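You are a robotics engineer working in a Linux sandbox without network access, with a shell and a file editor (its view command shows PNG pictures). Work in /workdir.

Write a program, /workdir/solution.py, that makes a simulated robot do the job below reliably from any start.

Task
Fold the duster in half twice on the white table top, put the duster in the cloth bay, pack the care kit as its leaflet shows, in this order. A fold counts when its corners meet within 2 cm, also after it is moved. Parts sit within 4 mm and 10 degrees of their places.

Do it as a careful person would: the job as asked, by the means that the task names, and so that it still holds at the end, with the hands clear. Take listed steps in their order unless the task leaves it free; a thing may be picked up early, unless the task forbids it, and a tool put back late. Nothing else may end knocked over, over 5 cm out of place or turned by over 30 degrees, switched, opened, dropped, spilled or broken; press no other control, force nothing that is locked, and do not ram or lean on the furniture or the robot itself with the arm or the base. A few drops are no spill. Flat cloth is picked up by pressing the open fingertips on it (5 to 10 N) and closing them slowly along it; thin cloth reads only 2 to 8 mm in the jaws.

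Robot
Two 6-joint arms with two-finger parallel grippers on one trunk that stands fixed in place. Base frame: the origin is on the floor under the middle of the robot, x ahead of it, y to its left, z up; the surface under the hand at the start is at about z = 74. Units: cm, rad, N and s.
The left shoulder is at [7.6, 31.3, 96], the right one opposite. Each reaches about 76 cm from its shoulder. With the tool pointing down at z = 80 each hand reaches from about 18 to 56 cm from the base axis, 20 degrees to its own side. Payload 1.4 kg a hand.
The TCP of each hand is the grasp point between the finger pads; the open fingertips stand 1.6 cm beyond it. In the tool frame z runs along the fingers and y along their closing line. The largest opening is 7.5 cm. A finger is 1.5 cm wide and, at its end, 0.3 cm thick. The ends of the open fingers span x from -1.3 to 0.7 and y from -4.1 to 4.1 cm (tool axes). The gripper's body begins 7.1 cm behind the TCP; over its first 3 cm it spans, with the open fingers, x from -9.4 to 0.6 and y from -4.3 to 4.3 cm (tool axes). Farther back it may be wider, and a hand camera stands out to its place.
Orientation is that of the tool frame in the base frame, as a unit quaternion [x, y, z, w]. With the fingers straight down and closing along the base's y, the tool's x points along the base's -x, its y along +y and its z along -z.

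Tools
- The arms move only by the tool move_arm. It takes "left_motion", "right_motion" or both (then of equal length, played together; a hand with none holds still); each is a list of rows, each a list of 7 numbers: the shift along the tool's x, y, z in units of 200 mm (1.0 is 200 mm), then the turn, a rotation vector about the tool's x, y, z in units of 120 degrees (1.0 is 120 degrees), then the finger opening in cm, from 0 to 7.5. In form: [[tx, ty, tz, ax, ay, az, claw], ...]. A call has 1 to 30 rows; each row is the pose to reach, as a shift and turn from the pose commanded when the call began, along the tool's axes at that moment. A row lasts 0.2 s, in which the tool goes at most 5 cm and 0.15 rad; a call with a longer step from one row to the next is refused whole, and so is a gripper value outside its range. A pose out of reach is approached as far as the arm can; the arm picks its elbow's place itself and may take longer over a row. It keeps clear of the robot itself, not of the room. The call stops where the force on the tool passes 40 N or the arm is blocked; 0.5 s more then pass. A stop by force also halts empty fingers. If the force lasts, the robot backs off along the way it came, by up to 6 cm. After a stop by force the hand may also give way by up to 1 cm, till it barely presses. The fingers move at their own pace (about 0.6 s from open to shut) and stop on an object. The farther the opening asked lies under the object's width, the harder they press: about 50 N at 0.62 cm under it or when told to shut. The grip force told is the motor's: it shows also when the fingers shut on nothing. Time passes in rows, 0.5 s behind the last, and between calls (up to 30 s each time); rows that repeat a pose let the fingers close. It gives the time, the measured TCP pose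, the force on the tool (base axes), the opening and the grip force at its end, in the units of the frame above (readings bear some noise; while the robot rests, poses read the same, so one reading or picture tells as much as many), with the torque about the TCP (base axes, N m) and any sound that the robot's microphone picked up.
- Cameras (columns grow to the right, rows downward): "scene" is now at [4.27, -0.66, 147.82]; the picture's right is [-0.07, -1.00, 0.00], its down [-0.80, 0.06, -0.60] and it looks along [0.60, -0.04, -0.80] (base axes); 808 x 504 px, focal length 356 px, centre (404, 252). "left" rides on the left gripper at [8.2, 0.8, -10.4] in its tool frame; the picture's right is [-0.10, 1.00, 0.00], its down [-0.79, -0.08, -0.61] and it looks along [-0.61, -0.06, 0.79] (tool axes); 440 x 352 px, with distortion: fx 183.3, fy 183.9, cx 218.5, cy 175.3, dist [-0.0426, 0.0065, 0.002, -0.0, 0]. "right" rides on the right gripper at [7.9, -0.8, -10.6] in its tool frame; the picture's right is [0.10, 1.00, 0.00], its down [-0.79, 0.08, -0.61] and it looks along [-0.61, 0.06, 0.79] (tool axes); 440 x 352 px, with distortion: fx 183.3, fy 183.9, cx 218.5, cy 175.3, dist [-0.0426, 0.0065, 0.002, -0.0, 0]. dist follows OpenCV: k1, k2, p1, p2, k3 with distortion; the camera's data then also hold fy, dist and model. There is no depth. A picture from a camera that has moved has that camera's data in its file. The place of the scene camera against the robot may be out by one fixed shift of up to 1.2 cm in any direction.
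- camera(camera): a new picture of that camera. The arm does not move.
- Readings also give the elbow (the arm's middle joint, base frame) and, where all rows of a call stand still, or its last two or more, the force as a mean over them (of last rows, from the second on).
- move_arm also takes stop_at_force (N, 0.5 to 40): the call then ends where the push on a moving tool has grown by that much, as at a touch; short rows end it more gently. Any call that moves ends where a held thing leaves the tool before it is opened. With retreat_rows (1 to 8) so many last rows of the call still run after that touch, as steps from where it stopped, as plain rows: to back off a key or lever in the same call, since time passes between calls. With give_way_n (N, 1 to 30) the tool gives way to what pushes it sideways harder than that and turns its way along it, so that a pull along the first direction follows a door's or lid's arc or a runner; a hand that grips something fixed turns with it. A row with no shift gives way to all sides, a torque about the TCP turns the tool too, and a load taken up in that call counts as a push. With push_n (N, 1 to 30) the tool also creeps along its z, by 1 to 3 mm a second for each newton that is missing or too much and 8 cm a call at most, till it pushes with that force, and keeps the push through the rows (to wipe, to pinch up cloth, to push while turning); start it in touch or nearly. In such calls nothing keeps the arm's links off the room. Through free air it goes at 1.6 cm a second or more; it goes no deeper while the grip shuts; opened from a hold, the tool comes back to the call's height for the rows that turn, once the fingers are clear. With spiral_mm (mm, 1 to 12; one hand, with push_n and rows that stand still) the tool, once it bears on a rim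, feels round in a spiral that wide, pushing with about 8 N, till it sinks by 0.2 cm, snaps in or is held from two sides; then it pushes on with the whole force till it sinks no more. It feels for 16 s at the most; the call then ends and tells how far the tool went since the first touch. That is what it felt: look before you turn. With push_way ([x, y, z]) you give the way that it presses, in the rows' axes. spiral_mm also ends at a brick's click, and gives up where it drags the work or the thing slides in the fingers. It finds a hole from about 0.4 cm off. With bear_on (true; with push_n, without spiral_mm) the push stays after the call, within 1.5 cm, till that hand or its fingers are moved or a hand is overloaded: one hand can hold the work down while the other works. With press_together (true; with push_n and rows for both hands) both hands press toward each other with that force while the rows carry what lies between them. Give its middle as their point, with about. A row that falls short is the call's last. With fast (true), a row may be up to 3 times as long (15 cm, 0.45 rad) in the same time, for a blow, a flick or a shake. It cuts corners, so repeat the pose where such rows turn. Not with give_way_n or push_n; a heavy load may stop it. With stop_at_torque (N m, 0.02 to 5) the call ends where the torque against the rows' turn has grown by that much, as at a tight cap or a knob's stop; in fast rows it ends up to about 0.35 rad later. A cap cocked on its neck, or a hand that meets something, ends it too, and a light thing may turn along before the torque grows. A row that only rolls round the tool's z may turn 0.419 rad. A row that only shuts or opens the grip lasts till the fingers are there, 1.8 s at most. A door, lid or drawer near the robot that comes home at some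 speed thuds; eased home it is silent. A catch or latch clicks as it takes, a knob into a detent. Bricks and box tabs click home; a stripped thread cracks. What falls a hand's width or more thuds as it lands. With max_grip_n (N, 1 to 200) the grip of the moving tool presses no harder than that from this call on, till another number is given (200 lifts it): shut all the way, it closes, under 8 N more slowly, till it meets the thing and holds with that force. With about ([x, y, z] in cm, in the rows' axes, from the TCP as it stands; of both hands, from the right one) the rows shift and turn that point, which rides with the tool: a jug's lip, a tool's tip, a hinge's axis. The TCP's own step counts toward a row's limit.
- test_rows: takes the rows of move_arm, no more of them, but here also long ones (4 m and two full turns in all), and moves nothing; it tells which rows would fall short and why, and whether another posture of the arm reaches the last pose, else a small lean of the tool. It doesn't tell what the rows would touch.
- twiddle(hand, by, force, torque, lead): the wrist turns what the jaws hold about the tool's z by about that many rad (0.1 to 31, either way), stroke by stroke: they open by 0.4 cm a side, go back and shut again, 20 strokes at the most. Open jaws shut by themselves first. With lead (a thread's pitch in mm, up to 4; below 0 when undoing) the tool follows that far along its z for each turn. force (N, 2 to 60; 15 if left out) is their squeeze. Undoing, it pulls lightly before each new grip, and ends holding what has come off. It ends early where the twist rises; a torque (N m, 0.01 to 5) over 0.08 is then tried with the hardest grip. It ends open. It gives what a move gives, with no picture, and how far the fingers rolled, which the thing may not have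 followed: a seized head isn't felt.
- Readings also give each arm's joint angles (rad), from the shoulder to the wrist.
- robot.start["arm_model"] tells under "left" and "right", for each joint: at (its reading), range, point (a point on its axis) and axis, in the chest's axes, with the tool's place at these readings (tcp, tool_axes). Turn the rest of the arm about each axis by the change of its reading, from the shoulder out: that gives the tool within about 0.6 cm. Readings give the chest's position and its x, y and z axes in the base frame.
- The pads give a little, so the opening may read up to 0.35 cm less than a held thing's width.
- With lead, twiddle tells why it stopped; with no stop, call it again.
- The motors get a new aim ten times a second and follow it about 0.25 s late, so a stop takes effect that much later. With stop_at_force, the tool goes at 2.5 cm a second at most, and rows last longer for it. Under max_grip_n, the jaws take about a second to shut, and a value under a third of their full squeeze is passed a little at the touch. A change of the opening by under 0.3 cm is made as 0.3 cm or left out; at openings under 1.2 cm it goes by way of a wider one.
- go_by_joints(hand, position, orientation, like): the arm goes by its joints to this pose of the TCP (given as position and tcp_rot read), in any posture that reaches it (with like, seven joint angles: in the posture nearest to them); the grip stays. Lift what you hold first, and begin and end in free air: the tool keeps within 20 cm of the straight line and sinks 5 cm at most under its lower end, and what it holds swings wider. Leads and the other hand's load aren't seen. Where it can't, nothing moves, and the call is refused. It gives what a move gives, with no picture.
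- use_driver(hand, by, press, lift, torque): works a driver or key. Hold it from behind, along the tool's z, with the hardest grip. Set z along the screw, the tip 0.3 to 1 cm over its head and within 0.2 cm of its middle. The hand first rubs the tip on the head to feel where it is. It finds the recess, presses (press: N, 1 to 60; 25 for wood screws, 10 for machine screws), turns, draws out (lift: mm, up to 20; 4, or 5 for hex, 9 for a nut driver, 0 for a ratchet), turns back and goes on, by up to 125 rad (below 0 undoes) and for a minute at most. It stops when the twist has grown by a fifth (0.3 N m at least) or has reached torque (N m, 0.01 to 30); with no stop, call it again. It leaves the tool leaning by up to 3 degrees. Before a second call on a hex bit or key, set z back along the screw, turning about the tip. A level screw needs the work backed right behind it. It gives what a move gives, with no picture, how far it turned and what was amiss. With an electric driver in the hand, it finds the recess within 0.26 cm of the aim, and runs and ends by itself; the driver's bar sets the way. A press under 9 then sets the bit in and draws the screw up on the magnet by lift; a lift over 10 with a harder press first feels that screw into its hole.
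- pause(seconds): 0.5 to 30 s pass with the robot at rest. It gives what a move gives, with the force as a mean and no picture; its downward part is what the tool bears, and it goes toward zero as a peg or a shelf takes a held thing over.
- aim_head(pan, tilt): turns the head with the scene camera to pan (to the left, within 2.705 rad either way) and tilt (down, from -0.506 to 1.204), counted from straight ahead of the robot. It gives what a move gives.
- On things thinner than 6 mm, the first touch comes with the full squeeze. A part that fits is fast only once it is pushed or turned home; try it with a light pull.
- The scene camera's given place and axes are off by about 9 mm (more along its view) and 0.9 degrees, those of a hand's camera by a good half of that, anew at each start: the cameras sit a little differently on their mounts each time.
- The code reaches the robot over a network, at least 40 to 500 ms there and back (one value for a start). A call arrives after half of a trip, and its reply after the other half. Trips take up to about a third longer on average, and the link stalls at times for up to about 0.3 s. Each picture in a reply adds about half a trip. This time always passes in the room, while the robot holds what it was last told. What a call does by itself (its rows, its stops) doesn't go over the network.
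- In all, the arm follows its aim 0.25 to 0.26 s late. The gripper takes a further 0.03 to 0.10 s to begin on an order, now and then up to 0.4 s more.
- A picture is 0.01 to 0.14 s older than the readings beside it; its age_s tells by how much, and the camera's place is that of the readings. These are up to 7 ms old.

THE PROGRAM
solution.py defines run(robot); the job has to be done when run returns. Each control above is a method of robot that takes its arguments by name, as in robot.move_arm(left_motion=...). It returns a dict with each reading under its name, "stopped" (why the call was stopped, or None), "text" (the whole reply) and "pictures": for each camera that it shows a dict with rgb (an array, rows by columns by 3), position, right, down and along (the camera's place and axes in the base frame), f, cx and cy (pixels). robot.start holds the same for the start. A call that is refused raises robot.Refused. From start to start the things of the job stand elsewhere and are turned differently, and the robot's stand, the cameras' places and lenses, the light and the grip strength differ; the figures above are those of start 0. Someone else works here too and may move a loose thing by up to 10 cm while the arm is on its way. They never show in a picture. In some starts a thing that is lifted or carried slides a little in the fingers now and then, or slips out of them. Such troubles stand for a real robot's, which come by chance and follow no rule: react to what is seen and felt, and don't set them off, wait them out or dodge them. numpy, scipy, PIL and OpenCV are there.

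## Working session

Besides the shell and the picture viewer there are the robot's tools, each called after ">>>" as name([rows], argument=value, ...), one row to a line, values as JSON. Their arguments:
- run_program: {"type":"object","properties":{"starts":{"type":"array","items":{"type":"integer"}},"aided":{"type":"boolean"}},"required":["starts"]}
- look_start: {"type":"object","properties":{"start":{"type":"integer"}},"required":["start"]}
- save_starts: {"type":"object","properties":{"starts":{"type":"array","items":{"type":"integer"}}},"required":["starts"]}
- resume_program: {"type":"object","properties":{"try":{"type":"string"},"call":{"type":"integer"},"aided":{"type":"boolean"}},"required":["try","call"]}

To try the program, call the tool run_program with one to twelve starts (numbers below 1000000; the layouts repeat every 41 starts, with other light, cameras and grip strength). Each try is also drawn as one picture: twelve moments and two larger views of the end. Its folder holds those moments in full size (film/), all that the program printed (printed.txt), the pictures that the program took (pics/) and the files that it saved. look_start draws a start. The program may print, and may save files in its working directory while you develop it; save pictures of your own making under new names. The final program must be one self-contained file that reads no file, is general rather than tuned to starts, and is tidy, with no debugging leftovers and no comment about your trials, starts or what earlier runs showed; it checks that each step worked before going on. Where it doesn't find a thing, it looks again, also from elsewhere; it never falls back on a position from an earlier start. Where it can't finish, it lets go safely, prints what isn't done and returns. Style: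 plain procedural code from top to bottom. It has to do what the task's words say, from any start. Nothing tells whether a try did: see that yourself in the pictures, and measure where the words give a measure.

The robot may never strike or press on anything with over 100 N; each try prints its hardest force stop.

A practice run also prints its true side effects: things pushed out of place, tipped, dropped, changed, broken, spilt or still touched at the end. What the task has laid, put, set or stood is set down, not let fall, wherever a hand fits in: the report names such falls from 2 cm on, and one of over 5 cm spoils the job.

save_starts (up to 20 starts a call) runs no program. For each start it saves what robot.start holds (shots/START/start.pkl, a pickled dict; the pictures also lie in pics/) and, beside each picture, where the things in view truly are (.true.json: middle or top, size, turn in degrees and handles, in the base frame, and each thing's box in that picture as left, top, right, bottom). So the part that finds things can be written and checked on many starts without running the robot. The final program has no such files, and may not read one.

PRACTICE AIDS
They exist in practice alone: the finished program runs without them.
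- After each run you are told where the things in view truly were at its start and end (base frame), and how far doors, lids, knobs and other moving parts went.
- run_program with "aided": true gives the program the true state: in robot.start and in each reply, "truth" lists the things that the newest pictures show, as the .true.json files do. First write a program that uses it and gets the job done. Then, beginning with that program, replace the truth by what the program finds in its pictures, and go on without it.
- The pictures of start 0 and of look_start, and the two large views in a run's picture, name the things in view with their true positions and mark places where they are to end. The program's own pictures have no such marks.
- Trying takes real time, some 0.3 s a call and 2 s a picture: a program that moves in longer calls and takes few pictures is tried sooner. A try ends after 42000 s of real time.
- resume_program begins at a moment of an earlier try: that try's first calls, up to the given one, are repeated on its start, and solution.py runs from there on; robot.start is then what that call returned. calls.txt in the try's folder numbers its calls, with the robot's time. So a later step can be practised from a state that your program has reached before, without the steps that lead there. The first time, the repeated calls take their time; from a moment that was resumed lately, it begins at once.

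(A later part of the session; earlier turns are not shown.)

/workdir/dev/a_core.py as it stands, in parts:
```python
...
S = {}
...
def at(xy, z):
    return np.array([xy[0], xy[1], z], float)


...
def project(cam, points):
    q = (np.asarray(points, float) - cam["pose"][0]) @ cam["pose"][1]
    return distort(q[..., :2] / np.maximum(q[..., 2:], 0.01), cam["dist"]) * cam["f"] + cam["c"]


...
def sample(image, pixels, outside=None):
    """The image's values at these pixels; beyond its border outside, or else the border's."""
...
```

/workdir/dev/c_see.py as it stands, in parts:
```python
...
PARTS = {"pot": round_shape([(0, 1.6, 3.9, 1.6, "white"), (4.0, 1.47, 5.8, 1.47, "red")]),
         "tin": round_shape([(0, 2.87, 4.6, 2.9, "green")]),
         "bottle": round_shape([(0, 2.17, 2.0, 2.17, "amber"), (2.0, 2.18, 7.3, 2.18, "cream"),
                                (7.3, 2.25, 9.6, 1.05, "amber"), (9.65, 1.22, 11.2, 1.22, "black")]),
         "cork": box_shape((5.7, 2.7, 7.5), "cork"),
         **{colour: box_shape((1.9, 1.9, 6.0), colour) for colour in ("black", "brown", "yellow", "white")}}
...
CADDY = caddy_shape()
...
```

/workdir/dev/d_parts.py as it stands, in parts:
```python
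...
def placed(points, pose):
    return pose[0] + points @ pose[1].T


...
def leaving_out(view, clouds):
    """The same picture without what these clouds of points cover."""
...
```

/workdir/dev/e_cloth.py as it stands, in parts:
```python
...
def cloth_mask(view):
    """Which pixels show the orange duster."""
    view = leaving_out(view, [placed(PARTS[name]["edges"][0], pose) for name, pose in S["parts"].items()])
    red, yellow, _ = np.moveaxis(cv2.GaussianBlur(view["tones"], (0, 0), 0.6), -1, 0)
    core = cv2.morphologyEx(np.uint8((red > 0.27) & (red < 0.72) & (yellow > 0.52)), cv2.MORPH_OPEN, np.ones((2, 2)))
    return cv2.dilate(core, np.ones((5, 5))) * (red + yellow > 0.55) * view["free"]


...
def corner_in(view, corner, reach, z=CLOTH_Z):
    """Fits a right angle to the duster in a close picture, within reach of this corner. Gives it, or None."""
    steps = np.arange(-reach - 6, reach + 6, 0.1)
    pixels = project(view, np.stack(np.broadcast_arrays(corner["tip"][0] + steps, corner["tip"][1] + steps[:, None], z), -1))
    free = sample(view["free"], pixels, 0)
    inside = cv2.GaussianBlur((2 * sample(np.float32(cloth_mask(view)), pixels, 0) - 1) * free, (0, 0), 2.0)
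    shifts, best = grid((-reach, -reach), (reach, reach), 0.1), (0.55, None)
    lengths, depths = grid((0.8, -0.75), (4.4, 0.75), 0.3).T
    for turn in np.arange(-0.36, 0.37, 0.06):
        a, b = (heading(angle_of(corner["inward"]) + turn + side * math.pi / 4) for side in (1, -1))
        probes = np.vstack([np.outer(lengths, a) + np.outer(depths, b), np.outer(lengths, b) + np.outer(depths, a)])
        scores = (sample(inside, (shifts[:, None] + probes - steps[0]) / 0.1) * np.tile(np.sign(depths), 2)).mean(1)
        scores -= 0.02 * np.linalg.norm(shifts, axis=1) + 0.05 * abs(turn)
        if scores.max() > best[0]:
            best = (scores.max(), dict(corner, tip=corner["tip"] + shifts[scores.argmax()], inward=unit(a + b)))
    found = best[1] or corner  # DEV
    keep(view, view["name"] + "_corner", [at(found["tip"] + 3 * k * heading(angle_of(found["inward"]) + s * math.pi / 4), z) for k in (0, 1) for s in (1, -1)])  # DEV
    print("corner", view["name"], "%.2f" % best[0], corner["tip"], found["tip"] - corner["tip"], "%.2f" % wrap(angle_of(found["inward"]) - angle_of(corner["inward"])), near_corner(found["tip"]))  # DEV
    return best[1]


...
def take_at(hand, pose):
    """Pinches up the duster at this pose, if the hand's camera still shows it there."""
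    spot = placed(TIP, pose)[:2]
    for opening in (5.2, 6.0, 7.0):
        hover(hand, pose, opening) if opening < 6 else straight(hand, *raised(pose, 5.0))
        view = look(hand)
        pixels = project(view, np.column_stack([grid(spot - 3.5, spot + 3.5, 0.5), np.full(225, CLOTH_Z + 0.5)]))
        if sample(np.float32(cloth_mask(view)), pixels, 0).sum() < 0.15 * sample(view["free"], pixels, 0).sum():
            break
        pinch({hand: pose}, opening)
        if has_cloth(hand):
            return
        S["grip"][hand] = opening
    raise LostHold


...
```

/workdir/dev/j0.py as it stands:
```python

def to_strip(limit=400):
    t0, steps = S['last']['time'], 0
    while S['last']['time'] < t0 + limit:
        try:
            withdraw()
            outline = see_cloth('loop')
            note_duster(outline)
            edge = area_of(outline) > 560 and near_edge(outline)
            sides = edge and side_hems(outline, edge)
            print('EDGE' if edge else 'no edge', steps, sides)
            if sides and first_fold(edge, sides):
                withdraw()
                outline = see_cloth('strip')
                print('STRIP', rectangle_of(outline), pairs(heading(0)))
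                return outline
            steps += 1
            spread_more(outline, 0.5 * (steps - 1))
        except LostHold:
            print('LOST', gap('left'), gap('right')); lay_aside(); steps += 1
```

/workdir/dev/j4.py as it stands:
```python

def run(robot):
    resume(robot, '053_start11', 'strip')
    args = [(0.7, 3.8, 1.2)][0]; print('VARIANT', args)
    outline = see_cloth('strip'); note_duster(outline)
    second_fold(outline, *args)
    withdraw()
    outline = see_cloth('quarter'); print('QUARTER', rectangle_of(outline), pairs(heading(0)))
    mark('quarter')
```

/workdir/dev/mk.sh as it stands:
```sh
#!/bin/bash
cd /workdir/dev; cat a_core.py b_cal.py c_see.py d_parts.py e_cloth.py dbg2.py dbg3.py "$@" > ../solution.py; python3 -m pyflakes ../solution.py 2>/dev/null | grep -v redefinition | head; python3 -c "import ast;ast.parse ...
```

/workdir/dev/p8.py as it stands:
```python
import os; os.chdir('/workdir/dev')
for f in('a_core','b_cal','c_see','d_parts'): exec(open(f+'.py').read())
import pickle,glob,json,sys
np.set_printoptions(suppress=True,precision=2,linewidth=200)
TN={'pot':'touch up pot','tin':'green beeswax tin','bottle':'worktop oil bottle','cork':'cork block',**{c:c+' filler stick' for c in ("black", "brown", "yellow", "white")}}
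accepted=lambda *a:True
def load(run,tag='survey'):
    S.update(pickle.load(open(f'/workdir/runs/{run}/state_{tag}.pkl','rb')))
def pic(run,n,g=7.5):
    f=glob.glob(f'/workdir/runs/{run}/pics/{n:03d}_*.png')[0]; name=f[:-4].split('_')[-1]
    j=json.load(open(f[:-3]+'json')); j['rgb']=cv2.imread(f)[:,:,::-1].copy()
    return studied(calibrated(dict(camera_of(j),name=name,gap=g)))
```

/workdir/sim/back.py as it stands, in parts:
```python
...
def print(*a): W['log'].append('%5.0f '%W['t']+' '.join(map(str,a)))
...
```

```bash
cd /workdir; cat dev/d_parts.py | head -340
```

```text
# ---------------------------------------------------------------- what stands where

SEEN = 0.3


def find_table(view):
    """The middle of the table top: its outline is tried round about the caddy and the duster."""
    spots = grid(S["caddy"][0][:2] + [0, 18], S["caddy"][0][:2] + [26, 46], 0.5)
    return best_pose(TABLE, [view], spots, TABLE_Z, [np.eye(3)])[1][0][:2]


def block(low, high):
    """An obstacle (pose, half sizes, is round) that is square to the base frame."""
    low, high = np.array(low, float), np.array(high, float)
    return ((low + high) / 2, np.eye(3)), (high - low) / 2, False


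def obstacles(without=()):
    """Everything that a hand has to keep off, by name."""
    x, y = S["table"]
    things = {name: (pose, PARTS[name]["size"] / 2, PARTS[name]["round"]) for name, pose in S["parts"].items()}
    things["caddy"] = (raised(S["caddy"], 1.55), np.append(CADDY_HALF, 1.55), False)
    things["bay"] = (chain(S["caddy"], (np.array([BAY_X, 0, 2.0]), np.eye(3))), np.array([11.0, 11.0, 2.0]), False)
    things["plate"] = block((-20, -PLATE[1], 78), PLATE - [0.5, 0, 0.5])
    things["leaflet"] = block((x + 8, y - 54, 70), (x + 34, y + 1, 101))
    things["next table"] = block((0, y + 61, 70), (x + 40, y + 120, 78))
    if S["duster"] is not None:
        things["duster"] = S["duster"]
    return {name: thing for name, thing in things.items() if name not in without}


def distances(points, thing):
    (p, R), half, is_round = thing
    q = (points - p) @ R
    over = np.abs(q) - half
    if is_round:
        over = np.stack([np.hypot(q[..., 0], q[..., 1]) - half[0], over[..., 2]], -1)
    return np.linalg.norm(np.maximum(over, 0), axis=-1) + np.minimum(over.max(-1), 0)


def clearance(points, things):
    return min(float(distances(points, thing).min()) for thing in things.values())


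def hand_points(opening):
    """Points on the fingers, the gripper's body and its camera, in tool axes."""
    body = [[-4.4 + 5 * math.cos(a), 5 * math.sin(a), z] for a in np.arange(10) * math.pi / 5
            for z in (-7.1, -10.0, -14.0, -18.0)]
    rail = [[x, y, -7.1] for x in (0.6, -2.0, -4.5, -7.0) for y in np.linspace(-7, 7, 7)]
    camera = [[8.6 + x, y, -11.4 + z] for x in (-1.7, 1.7) for y in (-2.2, 0, 2.2) for z in (-1.7, 1.7)]
    return np.vstack([finger_points(opening, 1), finger_points(opening, -1), body, rail, camera, [[4.0, 0, -11.0]]])


def placed(points, pose):
    return pose[0] + points @ pose[1].T


def table_spots(step, border):
    x, y = S["table"]
    return grid((max(x - 34 + border, 17), y - 59 + border), (x + 34 - border, y + 59 - border), step)


def is_upright(pose):
    return pose[1][2, 2] > 0.95


def search_part(name, views, near=None, stands=False):
    """Looks for the part in these pictures wherever nothing else is known to be. Gives its support and pose."""
    spots = table_spots(0.5, 1.5)
    if near is not None:
        spots = spots[np.linalg.norm(spots - near[:2], axis=1) < 6]
    places = np.column_stack([spots, np.full(len(spots), TABLE_Z + 1)])
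    things = obstacles((name, "duster", "plate", "caddy", "bay"))
    free = np.min([distances(places, thing) - 2 * (key == "leaflet") for key, thing in things.items()], 0) > 0.3
    x, y, _ = ((places - S["caddy"][0]) @ S["caddy"][1]).T
    on_caddy = (np.abs(x) < CADDY_HALF[0]) & (np.abs(y) < CADDY_HALF[1])
    levels = [(TABLE_Z, ~on_caddy)]
    if not stands:
        levels += [(TABLE_Z + FOAM_Z, on_caddy & (x < BAY_X - BAY_HALF)), (TABLE_Z + 0.9, on_caddy & (x > BAY_X - BAY_HALF))]
    found = [(0.0, None)]
    for level, there in levels:
        for fallen in (False,) if stands else (False, True):
            if (free & there).any():
                score, pose = find_part(name, views, spots[free & there], level, fallen)
                found.append((score - 0.04 * fallen - 0.1 * (level > TABLE_Z), pose))
    print("search", name, len(views), *["%.2f %s" % (a, b[0].round(1)) for a, b in found if b and a > 0.2], S["truth"].get(TN[name], {}).get("centre"))  # DEV
    return max(found, key=lambda pair: pair[0])


def overviews(spot, hand=None):
    """Two pictures of the spot by a hand's camera, from well above everything and from either side."""
    hand, views = hand or ("left" if spot[1] > -5 else "right"), []
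    park("left" if hand == "right" else "right")
    for side in (-0.4, 0.4):
        reach = np.clip(norm(spot[:2] - BASE[hand][:2]) - 4, 24, 42)
        p = at(BASE[hand][:2] + reach * heading(bearing(hand, spot) - side / 2), 93.0)
        p[0] = max(p[0], 27.0)
        here = S["aim"][hand]
        travel({hand: [with_room(hand, raised(here, max(0.0, 93 - here[0][2]))),
                       (p, tool(bearing(hand, spot) + side, 0.1 if reach > 30 else -0.1))]})
        views.append(look(hand))
    return views


def locate(name):
    """Finds a part that is not where it was thought to be: from the head, then from close by with a hand's camera."""
    last = S["parts"].pop(name, None)
    park("left", "right")
    views = [look("scene")]
    middle = at(S["table"] + [-10, 25], TABLE_Z)
    spots = [None, S.pop("lost at", middle if last is None else last[0]), middle, middle - [0, 35, 0],
             middle + [-14, 12, 0], S["caddy"][0], middle + [22, 10, 0]]
    for spot in spots:
        if spot is not None:
            views += overviews(spot)
        score, pose = search_part(name, views)
        if score > 0.25:
            close = overviews(pose[0])
            score, pose = search_part(name, views[:1] + close, pose[0])
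            if score > 0.42:
                S["parts"][name] = pose
                return
            views += close
    raise Failed(f"the part '{name}' is not to be found")


def check_parts():
    """Looks whether the loose parts still stand where they were, and finds those again that have been moved."""
    view = look("scene")
    for name, (p, R) in list(S["parts"].items()):
        places = np.column_stack([grid(p[:2] - 1.2, p[:2] + 1.2, 0.3), np.full(81, p[2])])
        score = float(support(PARTS[name], [view], places, R).max())
        before, at_the_time = S["shown"].get(name, (0.0, p))
        S["shown"][name] = (score, p)
        if name not in S["packed"] and score < 0.4 * before and norm(p - at_the_time) < 0.5:
            print("moved?", name, score, before)  # DEV
            del S["shown"][name]
            locate(name)


# ---------------------------------------------------------------- planning a part's move

GRIP_HEIGHT = {"pot": 5.2, "tin": 4.65, "bottle": 6.2, "cork": 6.0, **{stick: 5.7 for stick in STICKS}}


def grasp_of(name, pitch, crosswise):
    """The tool's pose in the part's frame, and how wide the part is between the fingers.
    At full stretch only the fingertips take it."""
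    size, R = PARTS[name]["size"], tool(math.pi / 2 * crosswise, pitch)
    short = 0.22 * size[crosswise] * (pitch > 1.0)
    pad = at(-short * heading(math.pi / 2 * crosswise), GRIP_HEIGHT[name] - 1.0 - size[2] / 2)
    return (pad - R @ [-0.3, 0, 1.0], R), size[1 - crosswise]


def variants(name, pose):
    """The poses in which the part looks the same."""
    count = 24 if PARTS[name]["round"] else 2 if name == "cork" else 4
    ends = [pose] if PARTS[name]["round"] or is_upright(pose) else [pose, (pose[0], pose[1] @ rot([math.pi, 0, 0]))]
    return [turned(end, 2 * math.pi * k / count) for end in ends for k in range(count)]


def tool_on(pose, grasp):
    """The tool's pose for this grasp of a part at pose, with the fingertips kept off the table."""
    held_at = chain(pose, grasp)
    return raised(held_at, max(0.0, TABLE_Z + 0.35 - placed(finger_points(2, 1), held_at)[:, 2].min()))


def behind_plate(held_at, point):
    """Whether the robot's plate hides the point from the camera of a hand at this pose."""
    eye = placed(np.array([8.0, 0, -10.5]), held_at)
    x, y, _ = eye + (point - eye) * (eye[2] - PLATE[2]) / (eye[2] - point[2])
    return eye[2] > PLATE[2] and x < PLATE[0] + 1.2 and abs(y) < PLATE[1]


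def easiest(hand, options, grasp, opening, things, limit=math.inf):
    """Of (cost, part's pose) options the cheapest at which the hand can hold the part, clear of everything."""
    ranked = []
    for cost, pose in options:
        held_at = tool_on(pose, grasp)
        q = motor_joints(hand, *held_at)
        spare = min((q - LOW).min(), (HIGH - q).min())
        if spare > 0.04 and abs(held_at[1][2, 1]) < 0.15:
            ranked.append((cost + 0.25 * abs(q[5]) + 0.3 * abs(q[4]) + 2 * max(0.0, 0.3 - spare), pose, held_at))
    best, points = None, hand_points(opening)
    for cost, pose, held_at in sorted(ranked, key=lambda entry: entry[0]):
        if cost >= limit:
            break
        cloud = placed(points, held_at)
        room = min(clearance(cloud, things), cloud[:, 2].min() - TABLE_Z + 0.5)
        cost += 0.8 * max(0.0, 1.5 - room)
        cost += 0.4 * behind_plate(held_at, pose[0] - 2 * UP)
        if room > 0.3 and cost < limit and has_room(hand, held_at):
            best, limit = (cost, pose), cost
    return best


def plan_move(hand, name, goals, pitches, without=()):
    """The best way for a hand to take the part and set it at one of the (cost, pose) goals, or None."""
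    things, best = obstacles((name, "duster", *without)), None
    starts = [(0.0, pose) for pose in variants(name, S["parts"][name])]
    if PARTS[name]["round"] and is_upright(starts[0][1]):
        starts.append((0.0, (starts[0][1][0], rot([0, 0, bearing(hand, starts[0][1][0])]))))
    for pitch in sorted(np.radians(pitches), key=abs):
        for crosswise in (0, 1) if name == "cork" else (0,):
            grasp, width = grasp_of(name, pitch, crosswise)
            limit = (best["cost"] if best else math.inf) - abs(pitch)
            start = easiest(hand, starts, grasp, min(width + 2.0, OPEN), things, limit)
            goal = start and easiest(hand, goals, grasp, width + 0.8, things, limit - start[0])
            if goal:
                best = {"hand": hand, "name": name, "cost": abs(pitch) + start[0] + goal[0], "grasp": grasp,
                        "width": width, "start": start[1], "goal": goal[1], "pitch": pitch}
    return best


def standing_places(name, hand, wanted, allowed):
    """(cost, pose) for standing the part on free table at one of the allowed spots, cheaper near wanted."""
    spots = table_spots(2.0, 5.5)
    spots = spots[allowed(spots) & (spots[:, 0] > 27) & (np.linalg.norm(spots - BASE[hand][:2], axis=1) < 56)]
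    places = np.column_stack([spots, np.full(len(spots), TABLE_Z + 2)])
    room = np.min([distances(places, thing) for thing in obstacles((name,)).values()], 0) - PARTS[name]["size"][0] / 2
    costs = np.where(room > 2.5, 0.06 * np.linalg.norm(spots - wanted, axis=1) + 0.3 * np.maximum(0, 6 - room), np.inf)
    order = [i for i in np.argsort(costs) if np.isfinite(costs[i])]
    z = TABLE_Z + PARTS[name]["size"][2] / 2
    return [(costs[i], (at(spots[i], z), rot([0, 0, bearing(hand, spots[i]) + turn])))
            for i in order[:10] + order[10::12] for turn in (0, 0.75, -0.75, math.pi / 2, -math.pi / 2)]


# ---------------------------------------------------------------- moving a part

def go_over(hand, goal, load=None):
    """Takes the hand to goal: empty over the top of everything, with a load (its points) as low as is safe."""
    points, things = hand_points(S["grip"][hand]), obstacles()
    points = points if load is None else np.vstack([points, load])
    ends = (S["aim"][hand], goal)
    for level in np.arange(TABLE_Z + (13 if load is None else 2.5), TABLE_Z + 15, 1.5):
        way = [raised(pose, max(0.0, level - placed(points, pose)[:, 2].min())) for pose in ends]
        way[1:1] = [(at([30, pose[0][1]], pose[0][2]), pose[1]) for pose in way
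                    if pose[0][0] < 29 and abs(pose[0][1]) < 48 and norm(goal[0][:2] - ends[0][0][:2]) > 6]
        frames = frames_along({hand: way}, 2.0)[len(frames_along({hand: way[:1]}, 2.0)):]
        if all(clearance(placed(points, frame[hand][:2]), things) > 1.4 for frame in frames):
            break
    way = [with_room(hand, way[0]), *way[1:-1], with_room(hand, way[-1])]
    return travel({hand: [raised(ends[0], 1.0), *way, goal]})


def settle(hand, goal, step=2.0):
    """Moves to goal and takes up once what the soft joints leave between the command and the pose."""
    whole = straight(hand, *goal, step=step)
    behind = goal[0] - S["pose"][hand][0]
    if whole and 0.12 < norm(behind) < 1.0:
        whole = straight(hand, goal[0] + behind, goal[1])
    return whole


def closer_look(name, view, pose, radius):
    """The part's pose in a hand's picture if it still rests the same way near pose, or is hidden there; else None."""
    shape = PARTS[name]
    if behind_plate(view["tool"], pose[0]):
        return pose
    turns = [0.0] if shape["round"] and is_upright(pose) else np.arange(-0.3, 0.31, 0.15)
    score, found = best_pose(shape, [view], grid(pose[0][:2] - radius, pose[0][:2] + radius, 0.2), pose[0][2],
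                             [rot([0, 0, turn]) @ pose[1] for turn in turns], shaded=True)
    keep(view, name + "_look", shapes=[(shape, found)] if found else [])  # DEV
    print("look", name, "%.2f" % score, found and found[0] - pose[0], S["truth"].get(TN[name], {}).get("centre"))  # DEV
    return found if score > SEEN else None


def take(plan):
    """Grips the part as planned. Gives its pose in the tool's frame, or None if it was not there or not gripped."""
    hand, name, grasp, pose = plan["hand"], plan["name"], plan["grasp"], plan["start"]
    S["grip"][hand] = min(plan["width"] + 2.0, OPEN)
    top = placed(PARTS[name]["edges"][0], pose)[:, 2].max()
    above = top + 1.0 - placed(finger_points(2, 1), tool_on(pose, grasp))[:, 2].min()
    if not go_over(hand, raised(tool_on(pose, grasp), above)):
        return None
    for radius, height in ((1.6, above), (0.6, 0.0)):
        seen = closer_look(name, look(hand), pose, radius)
        if seen is None:
            straight(hand, *raised(S["aim"][hand], above - height))
            return None
        pose = S["parts"][name] = seen
        goal = tool_on(pose, grasp)
        if height and norm(goal[0][:2] - S["pose"][hand][0][:2]) > 0.3:
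            straight(hand, *raised(goal, height))
        if (height or norm(goal[0] - S["pose"][hand][0]) > 0.15) and not settle(hand, goal):
            straight(hand, *raised(S["aim"][hand], above))
            return None
    set_grip([hand], [plan["width"] + 0.8, plan["width"] + 0.3, 0.0, 0.0])
    st(hand, "gripped")  # DEV
    if not holds(plan):
        let_go_of(plan)
        return None
    view = look(hand)
    return in_hand(plan, view, centred(name, chain(inverse(view["tool"]), pose)))


def centred(name, held):
    """The part's pose in the tool's frame once the pads have centred and squared it."""
    p, R = held
    closing = R[1] * [1, 1, 0] if PARTS[name]["round"] else np.round(R[1])
    return p * [1, 0, 1], rot(np.cross(R @ unit(closing), [0, 1, 0])) @ R


def holds(plan):
    return abs(gap(plan["hand"]) - plan["width"]) < 0.7


def let_go_of(plan, by=1.6):
    """Opens the fingers and lifts them clear of the part."""
    hand = plan["hand"]
    set_grip([hand], [min(plan["width"] + extra, OPEN) for extra in (0.3, by, by)])
    travel({hand: [raised(S["aim"][hand], 4.0 if plan["name"] != "bottle" else 8.0)]}, step=2.0)


def in_hand(plan, view, held):
    """The part's pose in the tool's frame as this picture shows it; it can slide or swing between the pads."""
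    shape, down = PARTS[plan["name"]], -view["tool"][1][2] * [1, 0, 1]
    views = [dict(unhidden(view, placed(held[0], view["tool"])), pose=S["fix"][plan["hand"]]["mount"])]
    slides = np.array([down * slide + [x, 0, 0] for x, slide in grid((-0.15, 0.0), (0.15, 1.8), 0.15)])
    best = (float(support(shape, views, held[0][None], held[1], shaded=True)[0]) + 0.08, held)
    for swing in (0.0, -0.06, 0.06, -0.13, 0.13, -0.22, 0.22):
        p, R = chain((TIP / 2, rot([0, swing, 0])), (held[0] - TIP / 2, held[1]))
        scores = support(shape, views, p + slides, R, shaded=True) - 0.1 * np.linalg.norm(slides, axis=1)
        p, R = fit_pose(shape, views, (p + slides[scores.argmax()], R), [0.06, 0.02, 0.1, 0, 0.02, 0.005], (2, 1.5))
        score = support(shape, views, p[None], R, shaded=True)[0] - 0.12 * norm(p - held[0]) - 0.6 * abs(swing)
        best = max(best, (float(score), (p, R)), key=lambda pair: pair[0])
    print("in hand", "%.2f" % best[0], held[0], best[1][0] - held[0], np.degrees(rotvec(best[1][1] @ held[1].T)))  # DEV
    return best[1]


def carry(plan, held, goal):
    """Carries the part till it is at the pose goal. Tells whether it is still in the hand."""
    hand, name = plan["hand"], plan["name"]
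    S["parts"].pop(name, None)
    load = placed(PARTS[name]["edges"][0][::4], held)
    for _ in range(2):
        if go_over(hand, chain(goal, inverse(held)), load) and holds(plan):
            return True
```

```bash
cd /workdir; cat dev/d_parts.py | tail -n +341; cat dev/e9.py
```

```text
        if not holds(plan):
            break
    S["lost at"] = S["pose"][hand][0]
    return False


def stand(plan, held):
    """Carries the part to its goal on the table and sets it down."""
    hand, name, goal = plan["hand"], plan["name"], plan["goal"]
    if not carry(plan, held, raised(goal, 2.0)):
        return False
    held = in_hand(plan, look(hand), held)
    travel({hand: [chain(raised(goal, height), inverse(held)) for height in (1.0, 0.4, 0.0, -0.3)]}, step=1.0)
    st(hand, "stood")  # DEV
    S["parts"][name] = (at(chain(S["pose"][hand], held)[0], goal[0][2]), goal[1])
    let_go_of(plan)
    return True


def shift_part(hand, name, wanted, allowed):
    """Stands the part elsewhere, first moving a part that is in the way. Tells whether there was a way to try."""
    pitches = (-45, -30, -15, 0, 10, 20, 30, 40, 48, 53, 57, 58.5, 63)
    goals = standing_places(name, hand, wanted, allowed)
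    plan = plan_move(hand, name, goals, pitches)
    loose = [other for other in S["parts"] if other != name and other not in S["packed"]]
    unhindered = plan or plan_move(hand, name, goals, pitches, loose)
    if plan is None and unhindered:
        cloud, spot = placed(hand_points(OPEN), tool_on(unhindered["start"], unhindered["grasp"])), S["parts"][name][0]
        for other in sorted(loose, key=lambda other: distances(cloud, obstacles()[other]).min())[:3]:
            goals = standing_places(other, hand, S["table"] + [-15, 48], lambda spots: (
                np.linalg.norm(spots[:, None] - cloud[::8, :2], axis=2).min(1) > 8) & (spots[:, 1] > spot[1]))
            plan = plan or plan_move(hand, other, goals, pitches)
    if plan is None:
        return False
    if hand == "left" and S["aim"]["right"][0][1] > -25 or hand == "right" and S["aim"]["left"][0][1] < 45:
        park("left" if hand == "right" else "right")
    print("shift", hand, plan["name"], "pitch %.0f cost %.2f" % (np.degrees(plan["pitch"]), plan["cost"]), plan["start"][0], plan["goal"][0])  # DEV
    held = take(plan)
    if held is None or not stand(plan, held):
        put_back(plan, held) if held is not None and holds(plan) else locate(plan["name"])
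    return True


# ---------------------------------------------------------------- packing

POCKET_PITCHES = (0, 5, 10, 15, 20, -8, -15)
LAST_BIT = 1.05


def pocket_pose(name):
    x, y = ROUND_POCKETS[name][:2] if name in ROUND_POCKETS else (FRONT_ROW_X, S["stick pockets"].get(name, 0.0))
    seat = np.array([x, y, FLOOR_Z + PARTS[name]["size"][2] / 2])
    return chain(S["caddy"], (seat, rot([0, 0, math.pi / 2])))


def pocket_goals(name):
    """The part's poses in its pocket; for want of room it may be let go to slide down the last bit by itself."""
    return [(0.5 * short, raised(pose, short)) for pose in variants(name, pocket_pose(name))
            for short in ((0.0, LAST_BIT) if name in STICKS else (0.0,))]


def pockets_in_reach(shift):
    """Whether, with the caddy shifted so, the right hand could set each part in next to the earlier ones."""
    actual = {key: S[key] for key in ("caddy", "parts")}
    S.update(caddy=(S["caddy"][0] + at(shift, 0), S["caddy"][1]), parts={})
    for name in PARTS:
        grasps = (grasp_of(name, pitch, crosswise) for pitch in np.radians(POCKET_PITCHES)
                  for crosswise in ((0, 1) if name == "cork" else (0,)))
        if not any(easiest("right", pocket_goals(name), grasp, width + 0.8, obstacles()) for grasp, width in grasps):
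            print("pocket out of reach", name, shift)  # DEV
            break
        S["parts"][name] = pocket_pose(name)
    all_in = len(S["parts"]) == len(PARTS)
    S.update(actual)
    return all_in


def locate_caddy():
    """Finds the caddy anew; the packed parts have gone along with it."""
    park("right")
    views = [look("scene")]
    score, pose = find_caddy(views)
    if score < SEEN or norm(pose[0] - S["caddy"][0]) > 0.5:
        spot = (S["caddy"] if score < SEEN else pose)[0]
        score, pose = find_caddy(views + overviews(spot, "right"))
        if score < SEEN:
            raise Failed("the caddy is not to be found")
        S["caddy"] = pose
        S["parts"].update({name: pocket_pose(name) for name in S["packed"]})
    print("caddy", score, pose[0], np.degrees(rotvec(pose[1])[2]), S["truth"].get("care kit caddy", {}).get("centre"))  # DEV


def push_caddy(wall, towards, yaw, pitch, distance):
    """Pushes on a point of the caddy's wall with both open fingertips; wall, towards and yaw are in its frame."""
    R, way = S["caddy"][1] @ tool(yaw, pitch), S["caddy"][1] @ at(heading(towards), 0)
    fingers = finger_points(OPEN, 1)[:16] @ R.T
    touch = placed(at(wall, 1.4), S["caddy"]) - way * (fingers @ way).max() - UP * fingers[:, 2].min()
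    S["grip"]["right"] = OPEN
    if go_over("right", (touch - 1.2 * way + UP * 4, R)):
        straight("right", touch - 1.2 * way, step=1.5)
        straight("right", touch + way * distance, step=0.6)
        behind = float((S["aim"]["right"][0] - S["pose"]["right"][0]) @ way)
        straight("right", touch + way * (distance + min(behind + 0.2, 2.2)), step=0.4, rest=1)
        st("right", "pushed")  # DEV
        straight("right", S["pose"]["right"][0] - 1.3 * way, step=1.0)
    locate_caddy()


def slide_caddy_sideways(y):
    for _ in range(3):
        by = y - S["caddy"][0][1]
        if abs(by) > 1.2:
            side = math.copysign(1, by)
            push_caddy((0, -side * CADDY_HALF[1]), side * math.pi / 2, -math.pi / 2, 0.0 if by > 0 else 0.6, abs(by))


def bring_pockets_in_reach():
    """Where the front pockets lie too close to the robot, pushes the empty caddy a little way off."""
    shifts = [(0, 0), (1.5, 0), (3, 0)] + [(3, -aside) for aside in (2.5, 5, 7.5, 10, 12.5)]
    ahead, aside = next((shift for shift in shifts if pockets_in_reach(np.array(shift) - [0.7, 0])), shifts[-1])
    print("shift caddy", ahead, aside)  # DEV
    slide_caddy_sideways(S["caddy"][0][1] + aside)
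    if ahead:
        push_caddy((BAY_X + BAY_HALF, 0), 0.0, 0.0, 0.6, ahead)


def read_labels(views):
    """Which stick belongs in which pocket, from the colours of the labels in front of the pockets."""
    spots = placed(np.array([[LABEL_X, y, FOAM_Z] for y in STICK_POCKETS_Y]), S["caddy"])
    votes = np.zeros((4, 4))
    for view in views:
        pixels = project(view, spots)
        votes += [sample(likeness(view, stick), pixels) * sample(view["free"], pixels, 0) for stick in STICKS]
    print("labels", votes)  # DEV
    return {STICKS[i]: STICK_POCKETS_Y[j] for i, j in zip(*linear_sum_assignment(-votes))}


def leaving_out(view, clouds):
    """The same picture without what these clouds of points cover."""
    covered = np.zeros_like(view["free"])
    for points in clouds:
        ahead = points[(points - view["pose"][0]) @ view["pose"][1][:, 2] > 1.0]
        if len(ahead):
            cv2.fillPoly(covered, [cv2.convexHull(np.int32(project(view, ahead) + 0.5))], 1)
    return dict(view, free=view["free"] * (1 - cv2.dilate(covered, np.ones((7, 7), np.uint8))))


def above_foam(name):
    return upper_part(PARTS[name], FOAM_Z - FLOOR_Z - PARTS[name]["size"][2] / 2 - 0.1)


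def packed_clouds():
    return [placed(above_foam(name)["edges"][0], S["parts"][name]) for name in S["packed"]]


def unhidden(view, point):
    """The same picture without the packed parts that stand nearer to the camera than this point."""
    eye = view["pose"][0][:2]
    return leaving_out(view, [cloud for cloud in packed_clouds() if norm(cloud.mean(0)[:2] - eye) < norm(point[:2] - eye) - 1])


def caddy_from(view):
    """The caddy's pose as this close picture shows it, or None if it is no longer there."""
    pose = fit_pose(CADDY, [view], S["caddy"], [0.5, 0.5, 0.2, 0.004, 0.004, 0.015], (7, 4, 2, 1.5))
    score = support(CADDY, [view], pose[0][None], pose[1], shaded=True)[0]
    print("caddy_from %.2f" % score)  # DEV
    return pose if score > 0.2 else None


def height_in_pocket(name, view):
    """How far above its seat the picture shows the part in its pocket, or None if it is not there."""
    view = unhidden(view, pocket_pose(name)[0])
    p, R = chain(caddy_from(leaving_out(view, packed_clouds())) or S["caddy"], chain(inverse(S["caddy"]), pocket_pose(name)))
    heights = np.arange(-0.3, 3.0, 0.15)
    scores = np.max([support(above_foam(name), [view], p + [x, y, 0] + heights[:, None] * UP, R, shaded=True)
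                     for x, y in grid((-0.1, -0.1), (0.1, 0.1), 0.1)], 0) - 0.05 * np.maximum(heights - 0.3, 0)
    print("in pocket", name, "%.2f at %.2f" % (scores.max(), heights[scores.argmax()]), "low %.2f" % scores[:6].max())  # DEV
    keep(view, name + "_in", shapes=[(above_foam(name), (p + heights[scores.argmax()] * UP, R))])  # DEV
    return heights[scores.argmax()] if scores.max() > 0.15 else None


# The way of a part's lowest corner into the pocket's corner: two shifts, the height over the foam, the share of tilt.
ENTRY = [(-0.25, -0.25, 0.7, 1), (-0.25, -0.25, 0.3, 1), (-0.25, -0.25, 0.0, 1), (-0.25, -0.25, -0.3, 1), (-0.25, -0.25, -0.5, 1),
         (0.0, -0.25, -0.55, 1), (0.3, -0.25, -0.55, 1), (0.6, -0.2, -0.55, 1), (0.45, 0.1, -0.6, 1),
         (0.35, 0.4, -0.6, 1), (0.3, 0.65, -0.65, 1), (0.3, 0.45, -0.8, 0.9), (0.3, 0.3, -1.0, 0.7),
         (0.2, 0.2, -1.2, 0.45), (0.1, 0.1, -1.4, 0.2), (0, 0, -1.6, 0), (0, 0, -1.6, 0)]


def entry_way(name, goal, lean):
    """The part's poses on the way into the pocket: tilted towards lean, its low corner is guided by the walls."""
    size = PARTS[name]["size"]
    corner = at(lean * size[:2] * (0.35 if PARTS[name]["round"] else 0.5), -size[2] / 2)
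    tilt = np.cross(UP, at(lean * np.maximum(0.28 / size[:2], 0.05), 0))
    return [chain(goal, (corner + at(lean * [a, b], FOAM_Z - FLOOR_Z + height) - rot(tilt * share) @ corner,
                         rot(tilt * share))) for a, b, height, share in ENTRY]


def leans_for(plan, held, goal):
    """The sides towards which the hand has room to tilt the part, the best first."""
    hand, things, ranked = plan["hand"], obstacles((plan["name"],)), []
    for lean in np.array([(1, 1), (-1, -1), (1, -1), (-1, 1)]):
        way = [chain(pose, inverse(held)) for pose in entry_way(plan["name"], goal, lean)[::3]]
        room = min(clearance(placed(hand_points(plan["width"]), pose), things) for pose in way)
        if room > 0.2 and min(margin(hand, *pose) for pose in way) > 0.02 and accepted({hand: way[:4]}):
            ranked.append((-min(room, 1.0), len(ranked), lean))
    print("leans", ranked)  # DEV
    return [lean for _, _, lean in sorted(ranked)] or [np.zeros(2)]


def line_up(plan, held, seat, lean):
    """Brings the part to the start of its way in by the hand's camera. Gives the tool's way and the part's hold."""
    hand, name = plan["hand"], plan["name"]
    held = in_hand(plan, look(hand), held)
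    for _ in range(4):
        view = look(hand)
        caddy = caddy_from(leaving_out(view, packed_clouds() + [placed(PARTS[name]["edges"][0], chain(view["tool"], held))]))
        if caddy is None:
            return None, held
        way = [chain(pose, inverse(held)) for pose in entry_way(name, chain(caddy, seat), lean)]
        off = np.append(way[0][0] - view["tool"][0], rotvec(way[0][1] @ view["tool"][1].T))
        keep(view, name + "_servo", shapes=[(CADDY, caddy), (PARTS[name], chain(view["tool"], held))], k=2)  # DEV
        T = S["truth"]  # DEV
        if TN[name] in T and "care kit caddy" in T:  # DEV
            print("servo", name, off[:3], np.degrees(off[3:]), "caddy", caddy[0] - S["caddy"][0], "err", np.array(T[TN[name]]["centre"]) - T["care kit caddy"]["centre"] + [0, 0, 1.7] - chain(view["tool"], held)[0] + caddy[0], T["care kit caddy"]["centre"])  # DEV
        if norm(off[:3] * [1, 1, 0.5]) < 0.18 and norm(off[3:]) < 0.025:
            break
        straight(hand, *nudged(S["aim"][hand], off))
    return way, held


def insert(plan, held):
    """Carries the part over its pocket and sets it in. Tells whether it is in; if not, it may still be held."""
    hand, name, depth = plan["hand"], plan["name"], FOAM_Z - FLOOR_Z
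    goal = (pocket_pose(name)[0], plan["goal"][1])
    seat, rest = chain(inverse(S["caddy"]), goal), LAST_BIT - (plan["goal"][0] - goal[0])[2]
    if not carry(plan, held, raised(goal, depth + 1.6)):
        return False
    for lean in (leans_for(plan, held, goal) * 6)[:6]:
        way, held = line_up(plan, held, seat, lean)
        if way is None:
            break
        lag = 0.5 * (S["aim"][hand][0] - S["pose"][hand][0])
        play(rows_through([{hand: (p + lag, R, 0.0)} for p, R in way[1:]]))
        above = S["pose"][hand][0][2] - way[-1][0][2]
        st(hand, "entered %s %.2f" % (lean, above))  # DEV
        if holds(plan) and above < 0.7:
            if rest > 0.5:
                straight(hand, *raised(S["aim"][hand], -rest - 0.45), step=0.5, rest=1)
                st(hand, "home %.2f" % (S["pose"][hand][0][2] - way[-1][0][2] + rest))  # DEV
            let_go_of(plan, 0.9)
            return True
        if not holds(plan):
            S["lost at"] = S["pose"][hand][0]
            break
        straight(hand, *raised(way[-1], 3.2))
    return False


def put_back(plan, held):
    """Stands a part that could not be brought to its goal on free table."""
    hand, name = plan["hand"], plan["name"]
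    goals = standing_places(name, hand, S["pose"][hand][0][:2], lambda spots: spots[:, 1] > S["caddy"][0][1])
    choice = easiest(hand, goals, plan["grasp"], plan["width"] + 0.8, obstacles((name,)))
    if choice is None or not stand(dict(plan, goal=choice[1]), held):
        if holds(plan):
            raise Failed(f"there is no way to set the part '{name}' down")
        locate(name)


def handy(spots):
    """Which of these spots the right hand reaches with its fingers straight down."""
    return (np.linalg.norm(spots - BASE["right"][:2], axis=1) < 46) & (spots[:, 1] > S["caddy"][0][1])


def pack(name):
    """Gets the part into its pocket; the left hand first passes it over where the right one cannot reach it."""
    relay = np.array([max(30.0, S["table"][0] - 27), -8.0])
    for _ in range(10):
        park("left")
        if S["aim"]["right"][0][1] > S["caddy"][0][1] + 12:
            park("right")
        check_parts()
        plan = plan_move("right", name, pocket_goals(name), POCKET_PITCHES)
        if plan is None:
            hands = ("left", "right") if S["parts"][name][0][1] > 3 else ("right", "left")
            if not any(shift_part(hand, name, relay - [0, 8 * (hand == "right")], handy) for hand in hands):
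                locate(name)
            continue
        print("insert", name, "pitch %.0f cost %.2f" % (np.degrees(plan["pitch"]), plan["cost"]), plan["start"][0], np.degrees(angle_of(-chain(plan["goal"], plan["grasp"])[1][:, 0])).round(), plan["goal"][0][2] - pocket_pose(name)[0][2])  # DEV
        held = take(plan)
        if held is not None and insert(plan, held):
            height = height_in_pocket(name, look("right"))
            if height is None:
                heights = [height_in_pocket(name, view) for view in overviews(pocket_pose(name)[0], "right")]
                height = min((height for height in heights if height is not None), default=None)
            S["parts"][name] = raised(pocket_pose(name), height or 0.0)
            if height is not None and height < 0.7:
                S["parts"][name] = pocket_pose(name)
                S["packed"].append(name)
                return
            if height is None:
                locate(name)
        elif held is not None and holds(plan):
            put_back(plan, held)
            locate_caddy()
        else:
            locate(name)
    raise Failed(f"the part '{name}' is not in its pocket")


def survey_things(views):
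    """Finds the caddy, the table and the parts in the survey's pictures."""
    views = [studied(view) for view in views]
    score, S["caddy"] = find_caddy([view for view in views if view["name"] != "left"])
    if score < SEEN:
        raise Failed("the caddy is not to be found")
    S.update(table=find_table(views[0]), parts={}, packed=[], shown={}, duster=None)
    S["stick pockets"] = read_labels([view for view in views if view["name"] == "right"])
    print("caddy", score, S["caddy"][0], "table", S["table"], S["stick pockets"])  # DEV
    for name in PARTS:
        score, pose = search_part(name, [view for view in views if view["name"] != "right"], stands=True)
        if score > SEEN:
            S["parts"][name] = pose
        if score < 0.45:
            locate(name)

def cloth_mask(view):
    a, b, light = np.moveaxis(cv2.GaussianBlur(view["tones"], (0, 0), 0.7), -1, 0)
    return np.uint8((a > 0.27) & (a < 0.7) & (b > 0.55)) * view["free"]

def run(robot):
    begin(robot)
    views = calibrate()
    print('calibrated')
    survey_things(views)
    park('left', 'right')
    v = look('scene')
    c = max(cv2.findContours(cloth_mask(v), cv2.RETR_EXTERNAL, cv2.CHAIN_APPROX_NONE)[0], key=cv2.contourArea)
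    P = on_plane(v, c[:, 0], 75)[:, :2]
    (x, y), (w, h), a = cv2.minAreaRect(P.astype(np.float32))
    S['duster'] = ((np.array([x, y, 75.5]), rot([0, 0, d(a)])), np.array([w / 2, h / 2, 2.0]), False)
    print(S['duster'])
    dump('survey')
    try:
        y0 = S['caddy'][0][1]
        bring_pockets_in_reach()
        for name in PARTS:
            pack(name)
            print('packed', name)
        slide_caddy_sideways(y0)
    except Failed as e:
        print('FAILED', e)
    park('left', 'right')
    snap()
```

```bash
cd /workdir; cat runs/064_start11/log.txt | cut -c1-220; cat > dev/p9.py <<'EOF'
exec(open('/workdir/dev/p8.py').read())
exec(open('e_cloth.py').read())
keep=lambda *a,**k:None; near_corner=lambda p:None
load('053_start11','strip')
ims=[]
for n,tip in((401,(25.76,1.76)),(402,(24.0,-13.13))):
    v=pic('064_start11',n,5.2)
    m=cloth_mask(v)
    im=v['rgb'][:,:,::-1].copy()
    im2=im.copy(); im2[m>0]=(0,0,255); im2[v['free']==0]//=3
    u=project(v,at(tip,74.35)); cv2.drawMarker(im,(int(u[0]),int(u[1])),(255,0,0),cv2.MARKER_CROSS,9,1)
    ims.append(np.hstack([im,im2])[::-1,::-1])
    print(v['tones'][int(u[1])-20:int(u[1])+21:10,int(u[0])-20:int(u[0])+21:10])
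cv2.imwrite('/tmp/m.png',np.vstack(ims))
EOF
python3 dev/p9.py
```

```text
 510.4 VARIANT (0.7, 3.8, 1.2)
 510.4 top 1 strip ([[56.6, -2.5, 74.4], [56.1, -2.0, 74.4], [27.2, 1.4, 75.2], [27.1, 0.7, 74.1]], 0.52, 75.5) area 429 [0.7, 29.1, 1.3, 29.7, 29.7, 29.1]
 528.0 corner left 0.55 [25.76  1.76] [0. 0.] 0.00 (2, array([ 0.2, -0.5]))
 528.0 corner right 0.55 [ 24.   -13.13] [0. 0.] 0.00 (3, array([ 1.9, 13.7]))
[[[-0.   -0.01 -0.17]
  [ 0.01 -0.   -0.22]
  [-0.   -0.   -0.2 ]
  [ 0.01 -0.02 -0.3 ]
  [-0.02 -0.02 -0.4 ]]

 [[-0.01  0.   -0.19]
  [-0.01 -0.   -0.23]
  [-0.    0.01 -0.25]
  [-0.01  0.01 -0.35]
  [-0.02 -0.02 -0.48]]

 [[-0.03  0.03 -0.23]
  [ 0.   -0.01 -0.26]
  [-0.    0.   -0.27]
  [-0.    0.01 -0.41]
  [-0.01  0.   -0.67]]

 [[-0.02  0.01 -0.27]
  [-0.   -0.   -0.27]
  [ 0.01  0.01 -0.37]
  [ 0.46  0.61 -1.45]
  [ 0.59  0.93 -1.8 ]]

 [[ 0.01 -0.01 -0.32]
  [-0.01  0.02 -0.36]
  [ 0.01  0.02 -0.37]
  [ 0.37  0.38 -0.74]
  [ 0.34  0.43 -0.85]]]
[[[ 0.02  0.03 -0.31]
  [ 0.02  0.02 -0.41]
  [ 0.03  0.01 -0.42]
  [ 0.01  0.03 -0.49]
  [ 0.02  0.04 -0.59]]

 [[ 0.03  0.03 -0.3 ]
  [ 0.03  0.02 -0.39]
  [ 0.01  0.02 -0.45]
  [ 0.01  0.04 -0.48]
  [ 0.02  0.02 -0.53]]

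 [[ 0.34  0.39 -0.74]
  [ 0.28  0.28 -0.76]
  [ 0.02  0.01 -0.49]
  [ 0.01  0.03 -0.44]
  [ 0.03  0.03 -0.43]]

 [[ 0.41  0.54 -0.73]
  [ 0.41  0.54 -0.84]
  [ 0.02 -0.   -0.54]
  [ 0.02  0.03 -0.47]
  [ 0.01  0.04 -0.37]]

 [[ 0.39  0.47 -0.79]
  [ 0.41  0.49 -0.82]
  [-0.01  0.   -0.59]
  [ 0.01  0.02 -0.48]
  [ 0.03  0.02 -0.41]]]
```

View /tmp/m.png

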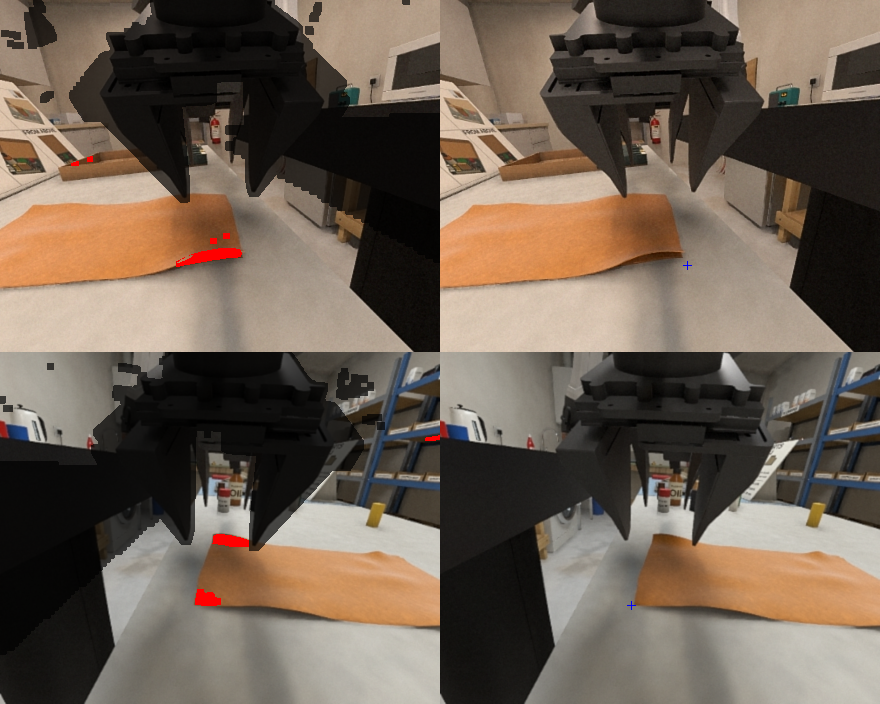

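```bash
cd /workdir; python3 - <<'EOF'
import re
p='dev/e_cloth.py'; s=open(p).read()
s=s.replace('''def cloth_mask(view):
    """Which pixels show the orange duster."""
    view = leaving_out(view, [placed(PARTS[name]["edges"][0], pose) for name, pose in S["parts"].items()])
    red, yellow, _ = np.moveaxis(cv2.GaussianBlur(view["tones"], (0, 0), 0.6), -1, 0)
    core = cv2.morphologyEx(np.uint8((red > 0.27) & (red < 0.72) & (yellow > 0.52)), cv2.MORPH_OPEN, np.ones((2, 2)))
    return cv2.dilate(core, np.ones((5, 5))) * (red + yellow > 0.55) * view["free"]
''','''def cloth_mask(view, pale=False):
    """Which pixels show the orange duster. Seen at a flat angle it is as pale as the caddy's card."""
    clouds = [placed(PARTS[name]["edges"][0], pose) for name, pose in S["parts"].items()]
    if pale:
        clouds.append(np.vstack([placed(CADDY["edges"][0] * [1, 1, up], S["caddy"]) for up in (0, 1)]))
    view = leaving_out(view, clouds)
    red, yellow, _ = np.moveaxis(cv2.GaussianBlur(view["tones"], (0, 0), 0.6), -1, 0)
    core = (red > 0.24) & (red < 0.72) & (yellow > (0.3 if pale else 0.52))
    core = cv2.morphologyEx(np.uint8(core), cv2.MORPH_OPEN, np.ones((2, 2)))
    return cv2.dilate(core, np.ones((5, 5))) * (red + yellow > (0.45 if pale else 0.55)) * view["free"]
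''').replace('(red > 0.24)','(red > 0.26)')
s=s.replace("np.float32(cloth_mask(view)), pixels, 0) - 1)","np.float32(cloth_mask(view, True)), pixels, 0) - 1)")
s=s.replace("if sample(np.float32(cloth_mask(view)), pixels, 0).sum() <","if sample(np.float32(cloth_mask(view, True)), pixels, 0).sum() <")
open(p,'w').write(s)
EOF
sed -i 's/m=cloth_mask(v)/m=cloth_mask(v,True); corner_in(v,{"tip":np.array(tip),"inward":heading(-0.12-0.785*(1 if n==401 else -1))},2.5,74.35)/; s/^    print(v\[.*//' dev/p9.py; python3 dev/p9.py; dev/mk.sh j0.py j4.py
```

```text
corner left 0.80 [25.76  1.76] [ 0.  -0.8] 0.00 None
corner right 0.82 [ 24.   -13.13] [ 0.3 -0.1] 0.12 None
```

>>> resume_program(try="053_start11", call=340, aided=true)

```text
start 11: the program crashed; ended at 551 s after 33 calls; force stops 0; side effects: ck cloth is still touched; picture: runs/065_start11/film.png
truly, at the start (base frame, cm): duster middle [52.4, -10.5, 76.5], its own corners [[47.9, -13.5, 74.1], [56.0, -19.0, 74.1], [47.2, -16.3, 78.2], [48.5, 1.3, 74.1]], 22% lying open; white table top top [56.0, -12.0, 74.0], turned -90.0 degrees; cloth bay top [49.5, -44.5, 74.4], turned -90.0 degrees; worktop oil bottle middle [30.3, 18.4, 79.6], turned 161.0 degrees; green beeswax tin middle [56.3, 16.6, 76.3], turned 119.0 degrees; touch up pot middle [37.6, 0.8, 76.9], turned 123.0 degrees; cork block middle [27.1, 9.8, 77.7], turned 121.0 degrees; brown filler stick middle [44.5, 14.9, 77.0], turned -80.0 degrees; white filler stick middle [51.9, 28.7, 77.0], turned 129.0 degrees; black filler stick middle [38.8, 24.9, 77.0], turned -58.0 degrees; yellow filler stick middle [68.0, 16.4, 77.0], turned -164.0 degrees; care kit caddy middle [43.1, -44.5, 75.7], turned -90.0 degrees; folded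 shorts middle [41.0, 68.8, 76.4], turned -89.0 degrees; folded shorts middle [40.4, 67.9, 74.8], turned -91.0 degrees
truly, at the end (base frame, cm): duster middle [37.2, -6.7, 75.8], its own corners [[49.3, -1.3, 74.3], [48.8, -1.0, 74.3], [34.5, 0.6, 80.3], [34.4, -0.4, 80.4]], 33% lying open; white table top top [56.0, -12.0, 74.0], turned -90.0 degrees; worktop oil bottle middle [33.9, 32.2, 79.6], turned -168.0 degrees; green beeswax tin middle [55.3, 38.3, 76.3], turned 143.0 degrees; touch up pot middle [30.0, 22.2, 76.9], turned 148.0 degrees; cork block middle [43.9, 38.2, 77.7], turned -167.0 degrees; white filler stick middle [51.9, 28.7, 77.0], turned 129.0 degrees; black filler stick middle [38.8, 24.9, 77.0], turned -58.0 degrees; yellow filler stick middle [68.0, 16.4, 77.0], turned -164.0 degrees; care kit caddy middle [43.1, -44.5, 75.7], turned -90.0 degrees
Traceback (most recent call last):
  File "solution.py", line 2237, in run
    second_fold(outline, *args)
    ~~~~~~~~~~~^^^^^^^^^^^^^^^^
  File "solution.py", line 2085, in second_fold
    along = unit(along + unit(far["left"]["tip"] - far["right"]["tip"]))
                              ~~~~~~~~~~~^^^^^^^
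TypeError: 'NoneType' object is not subscriptable
```

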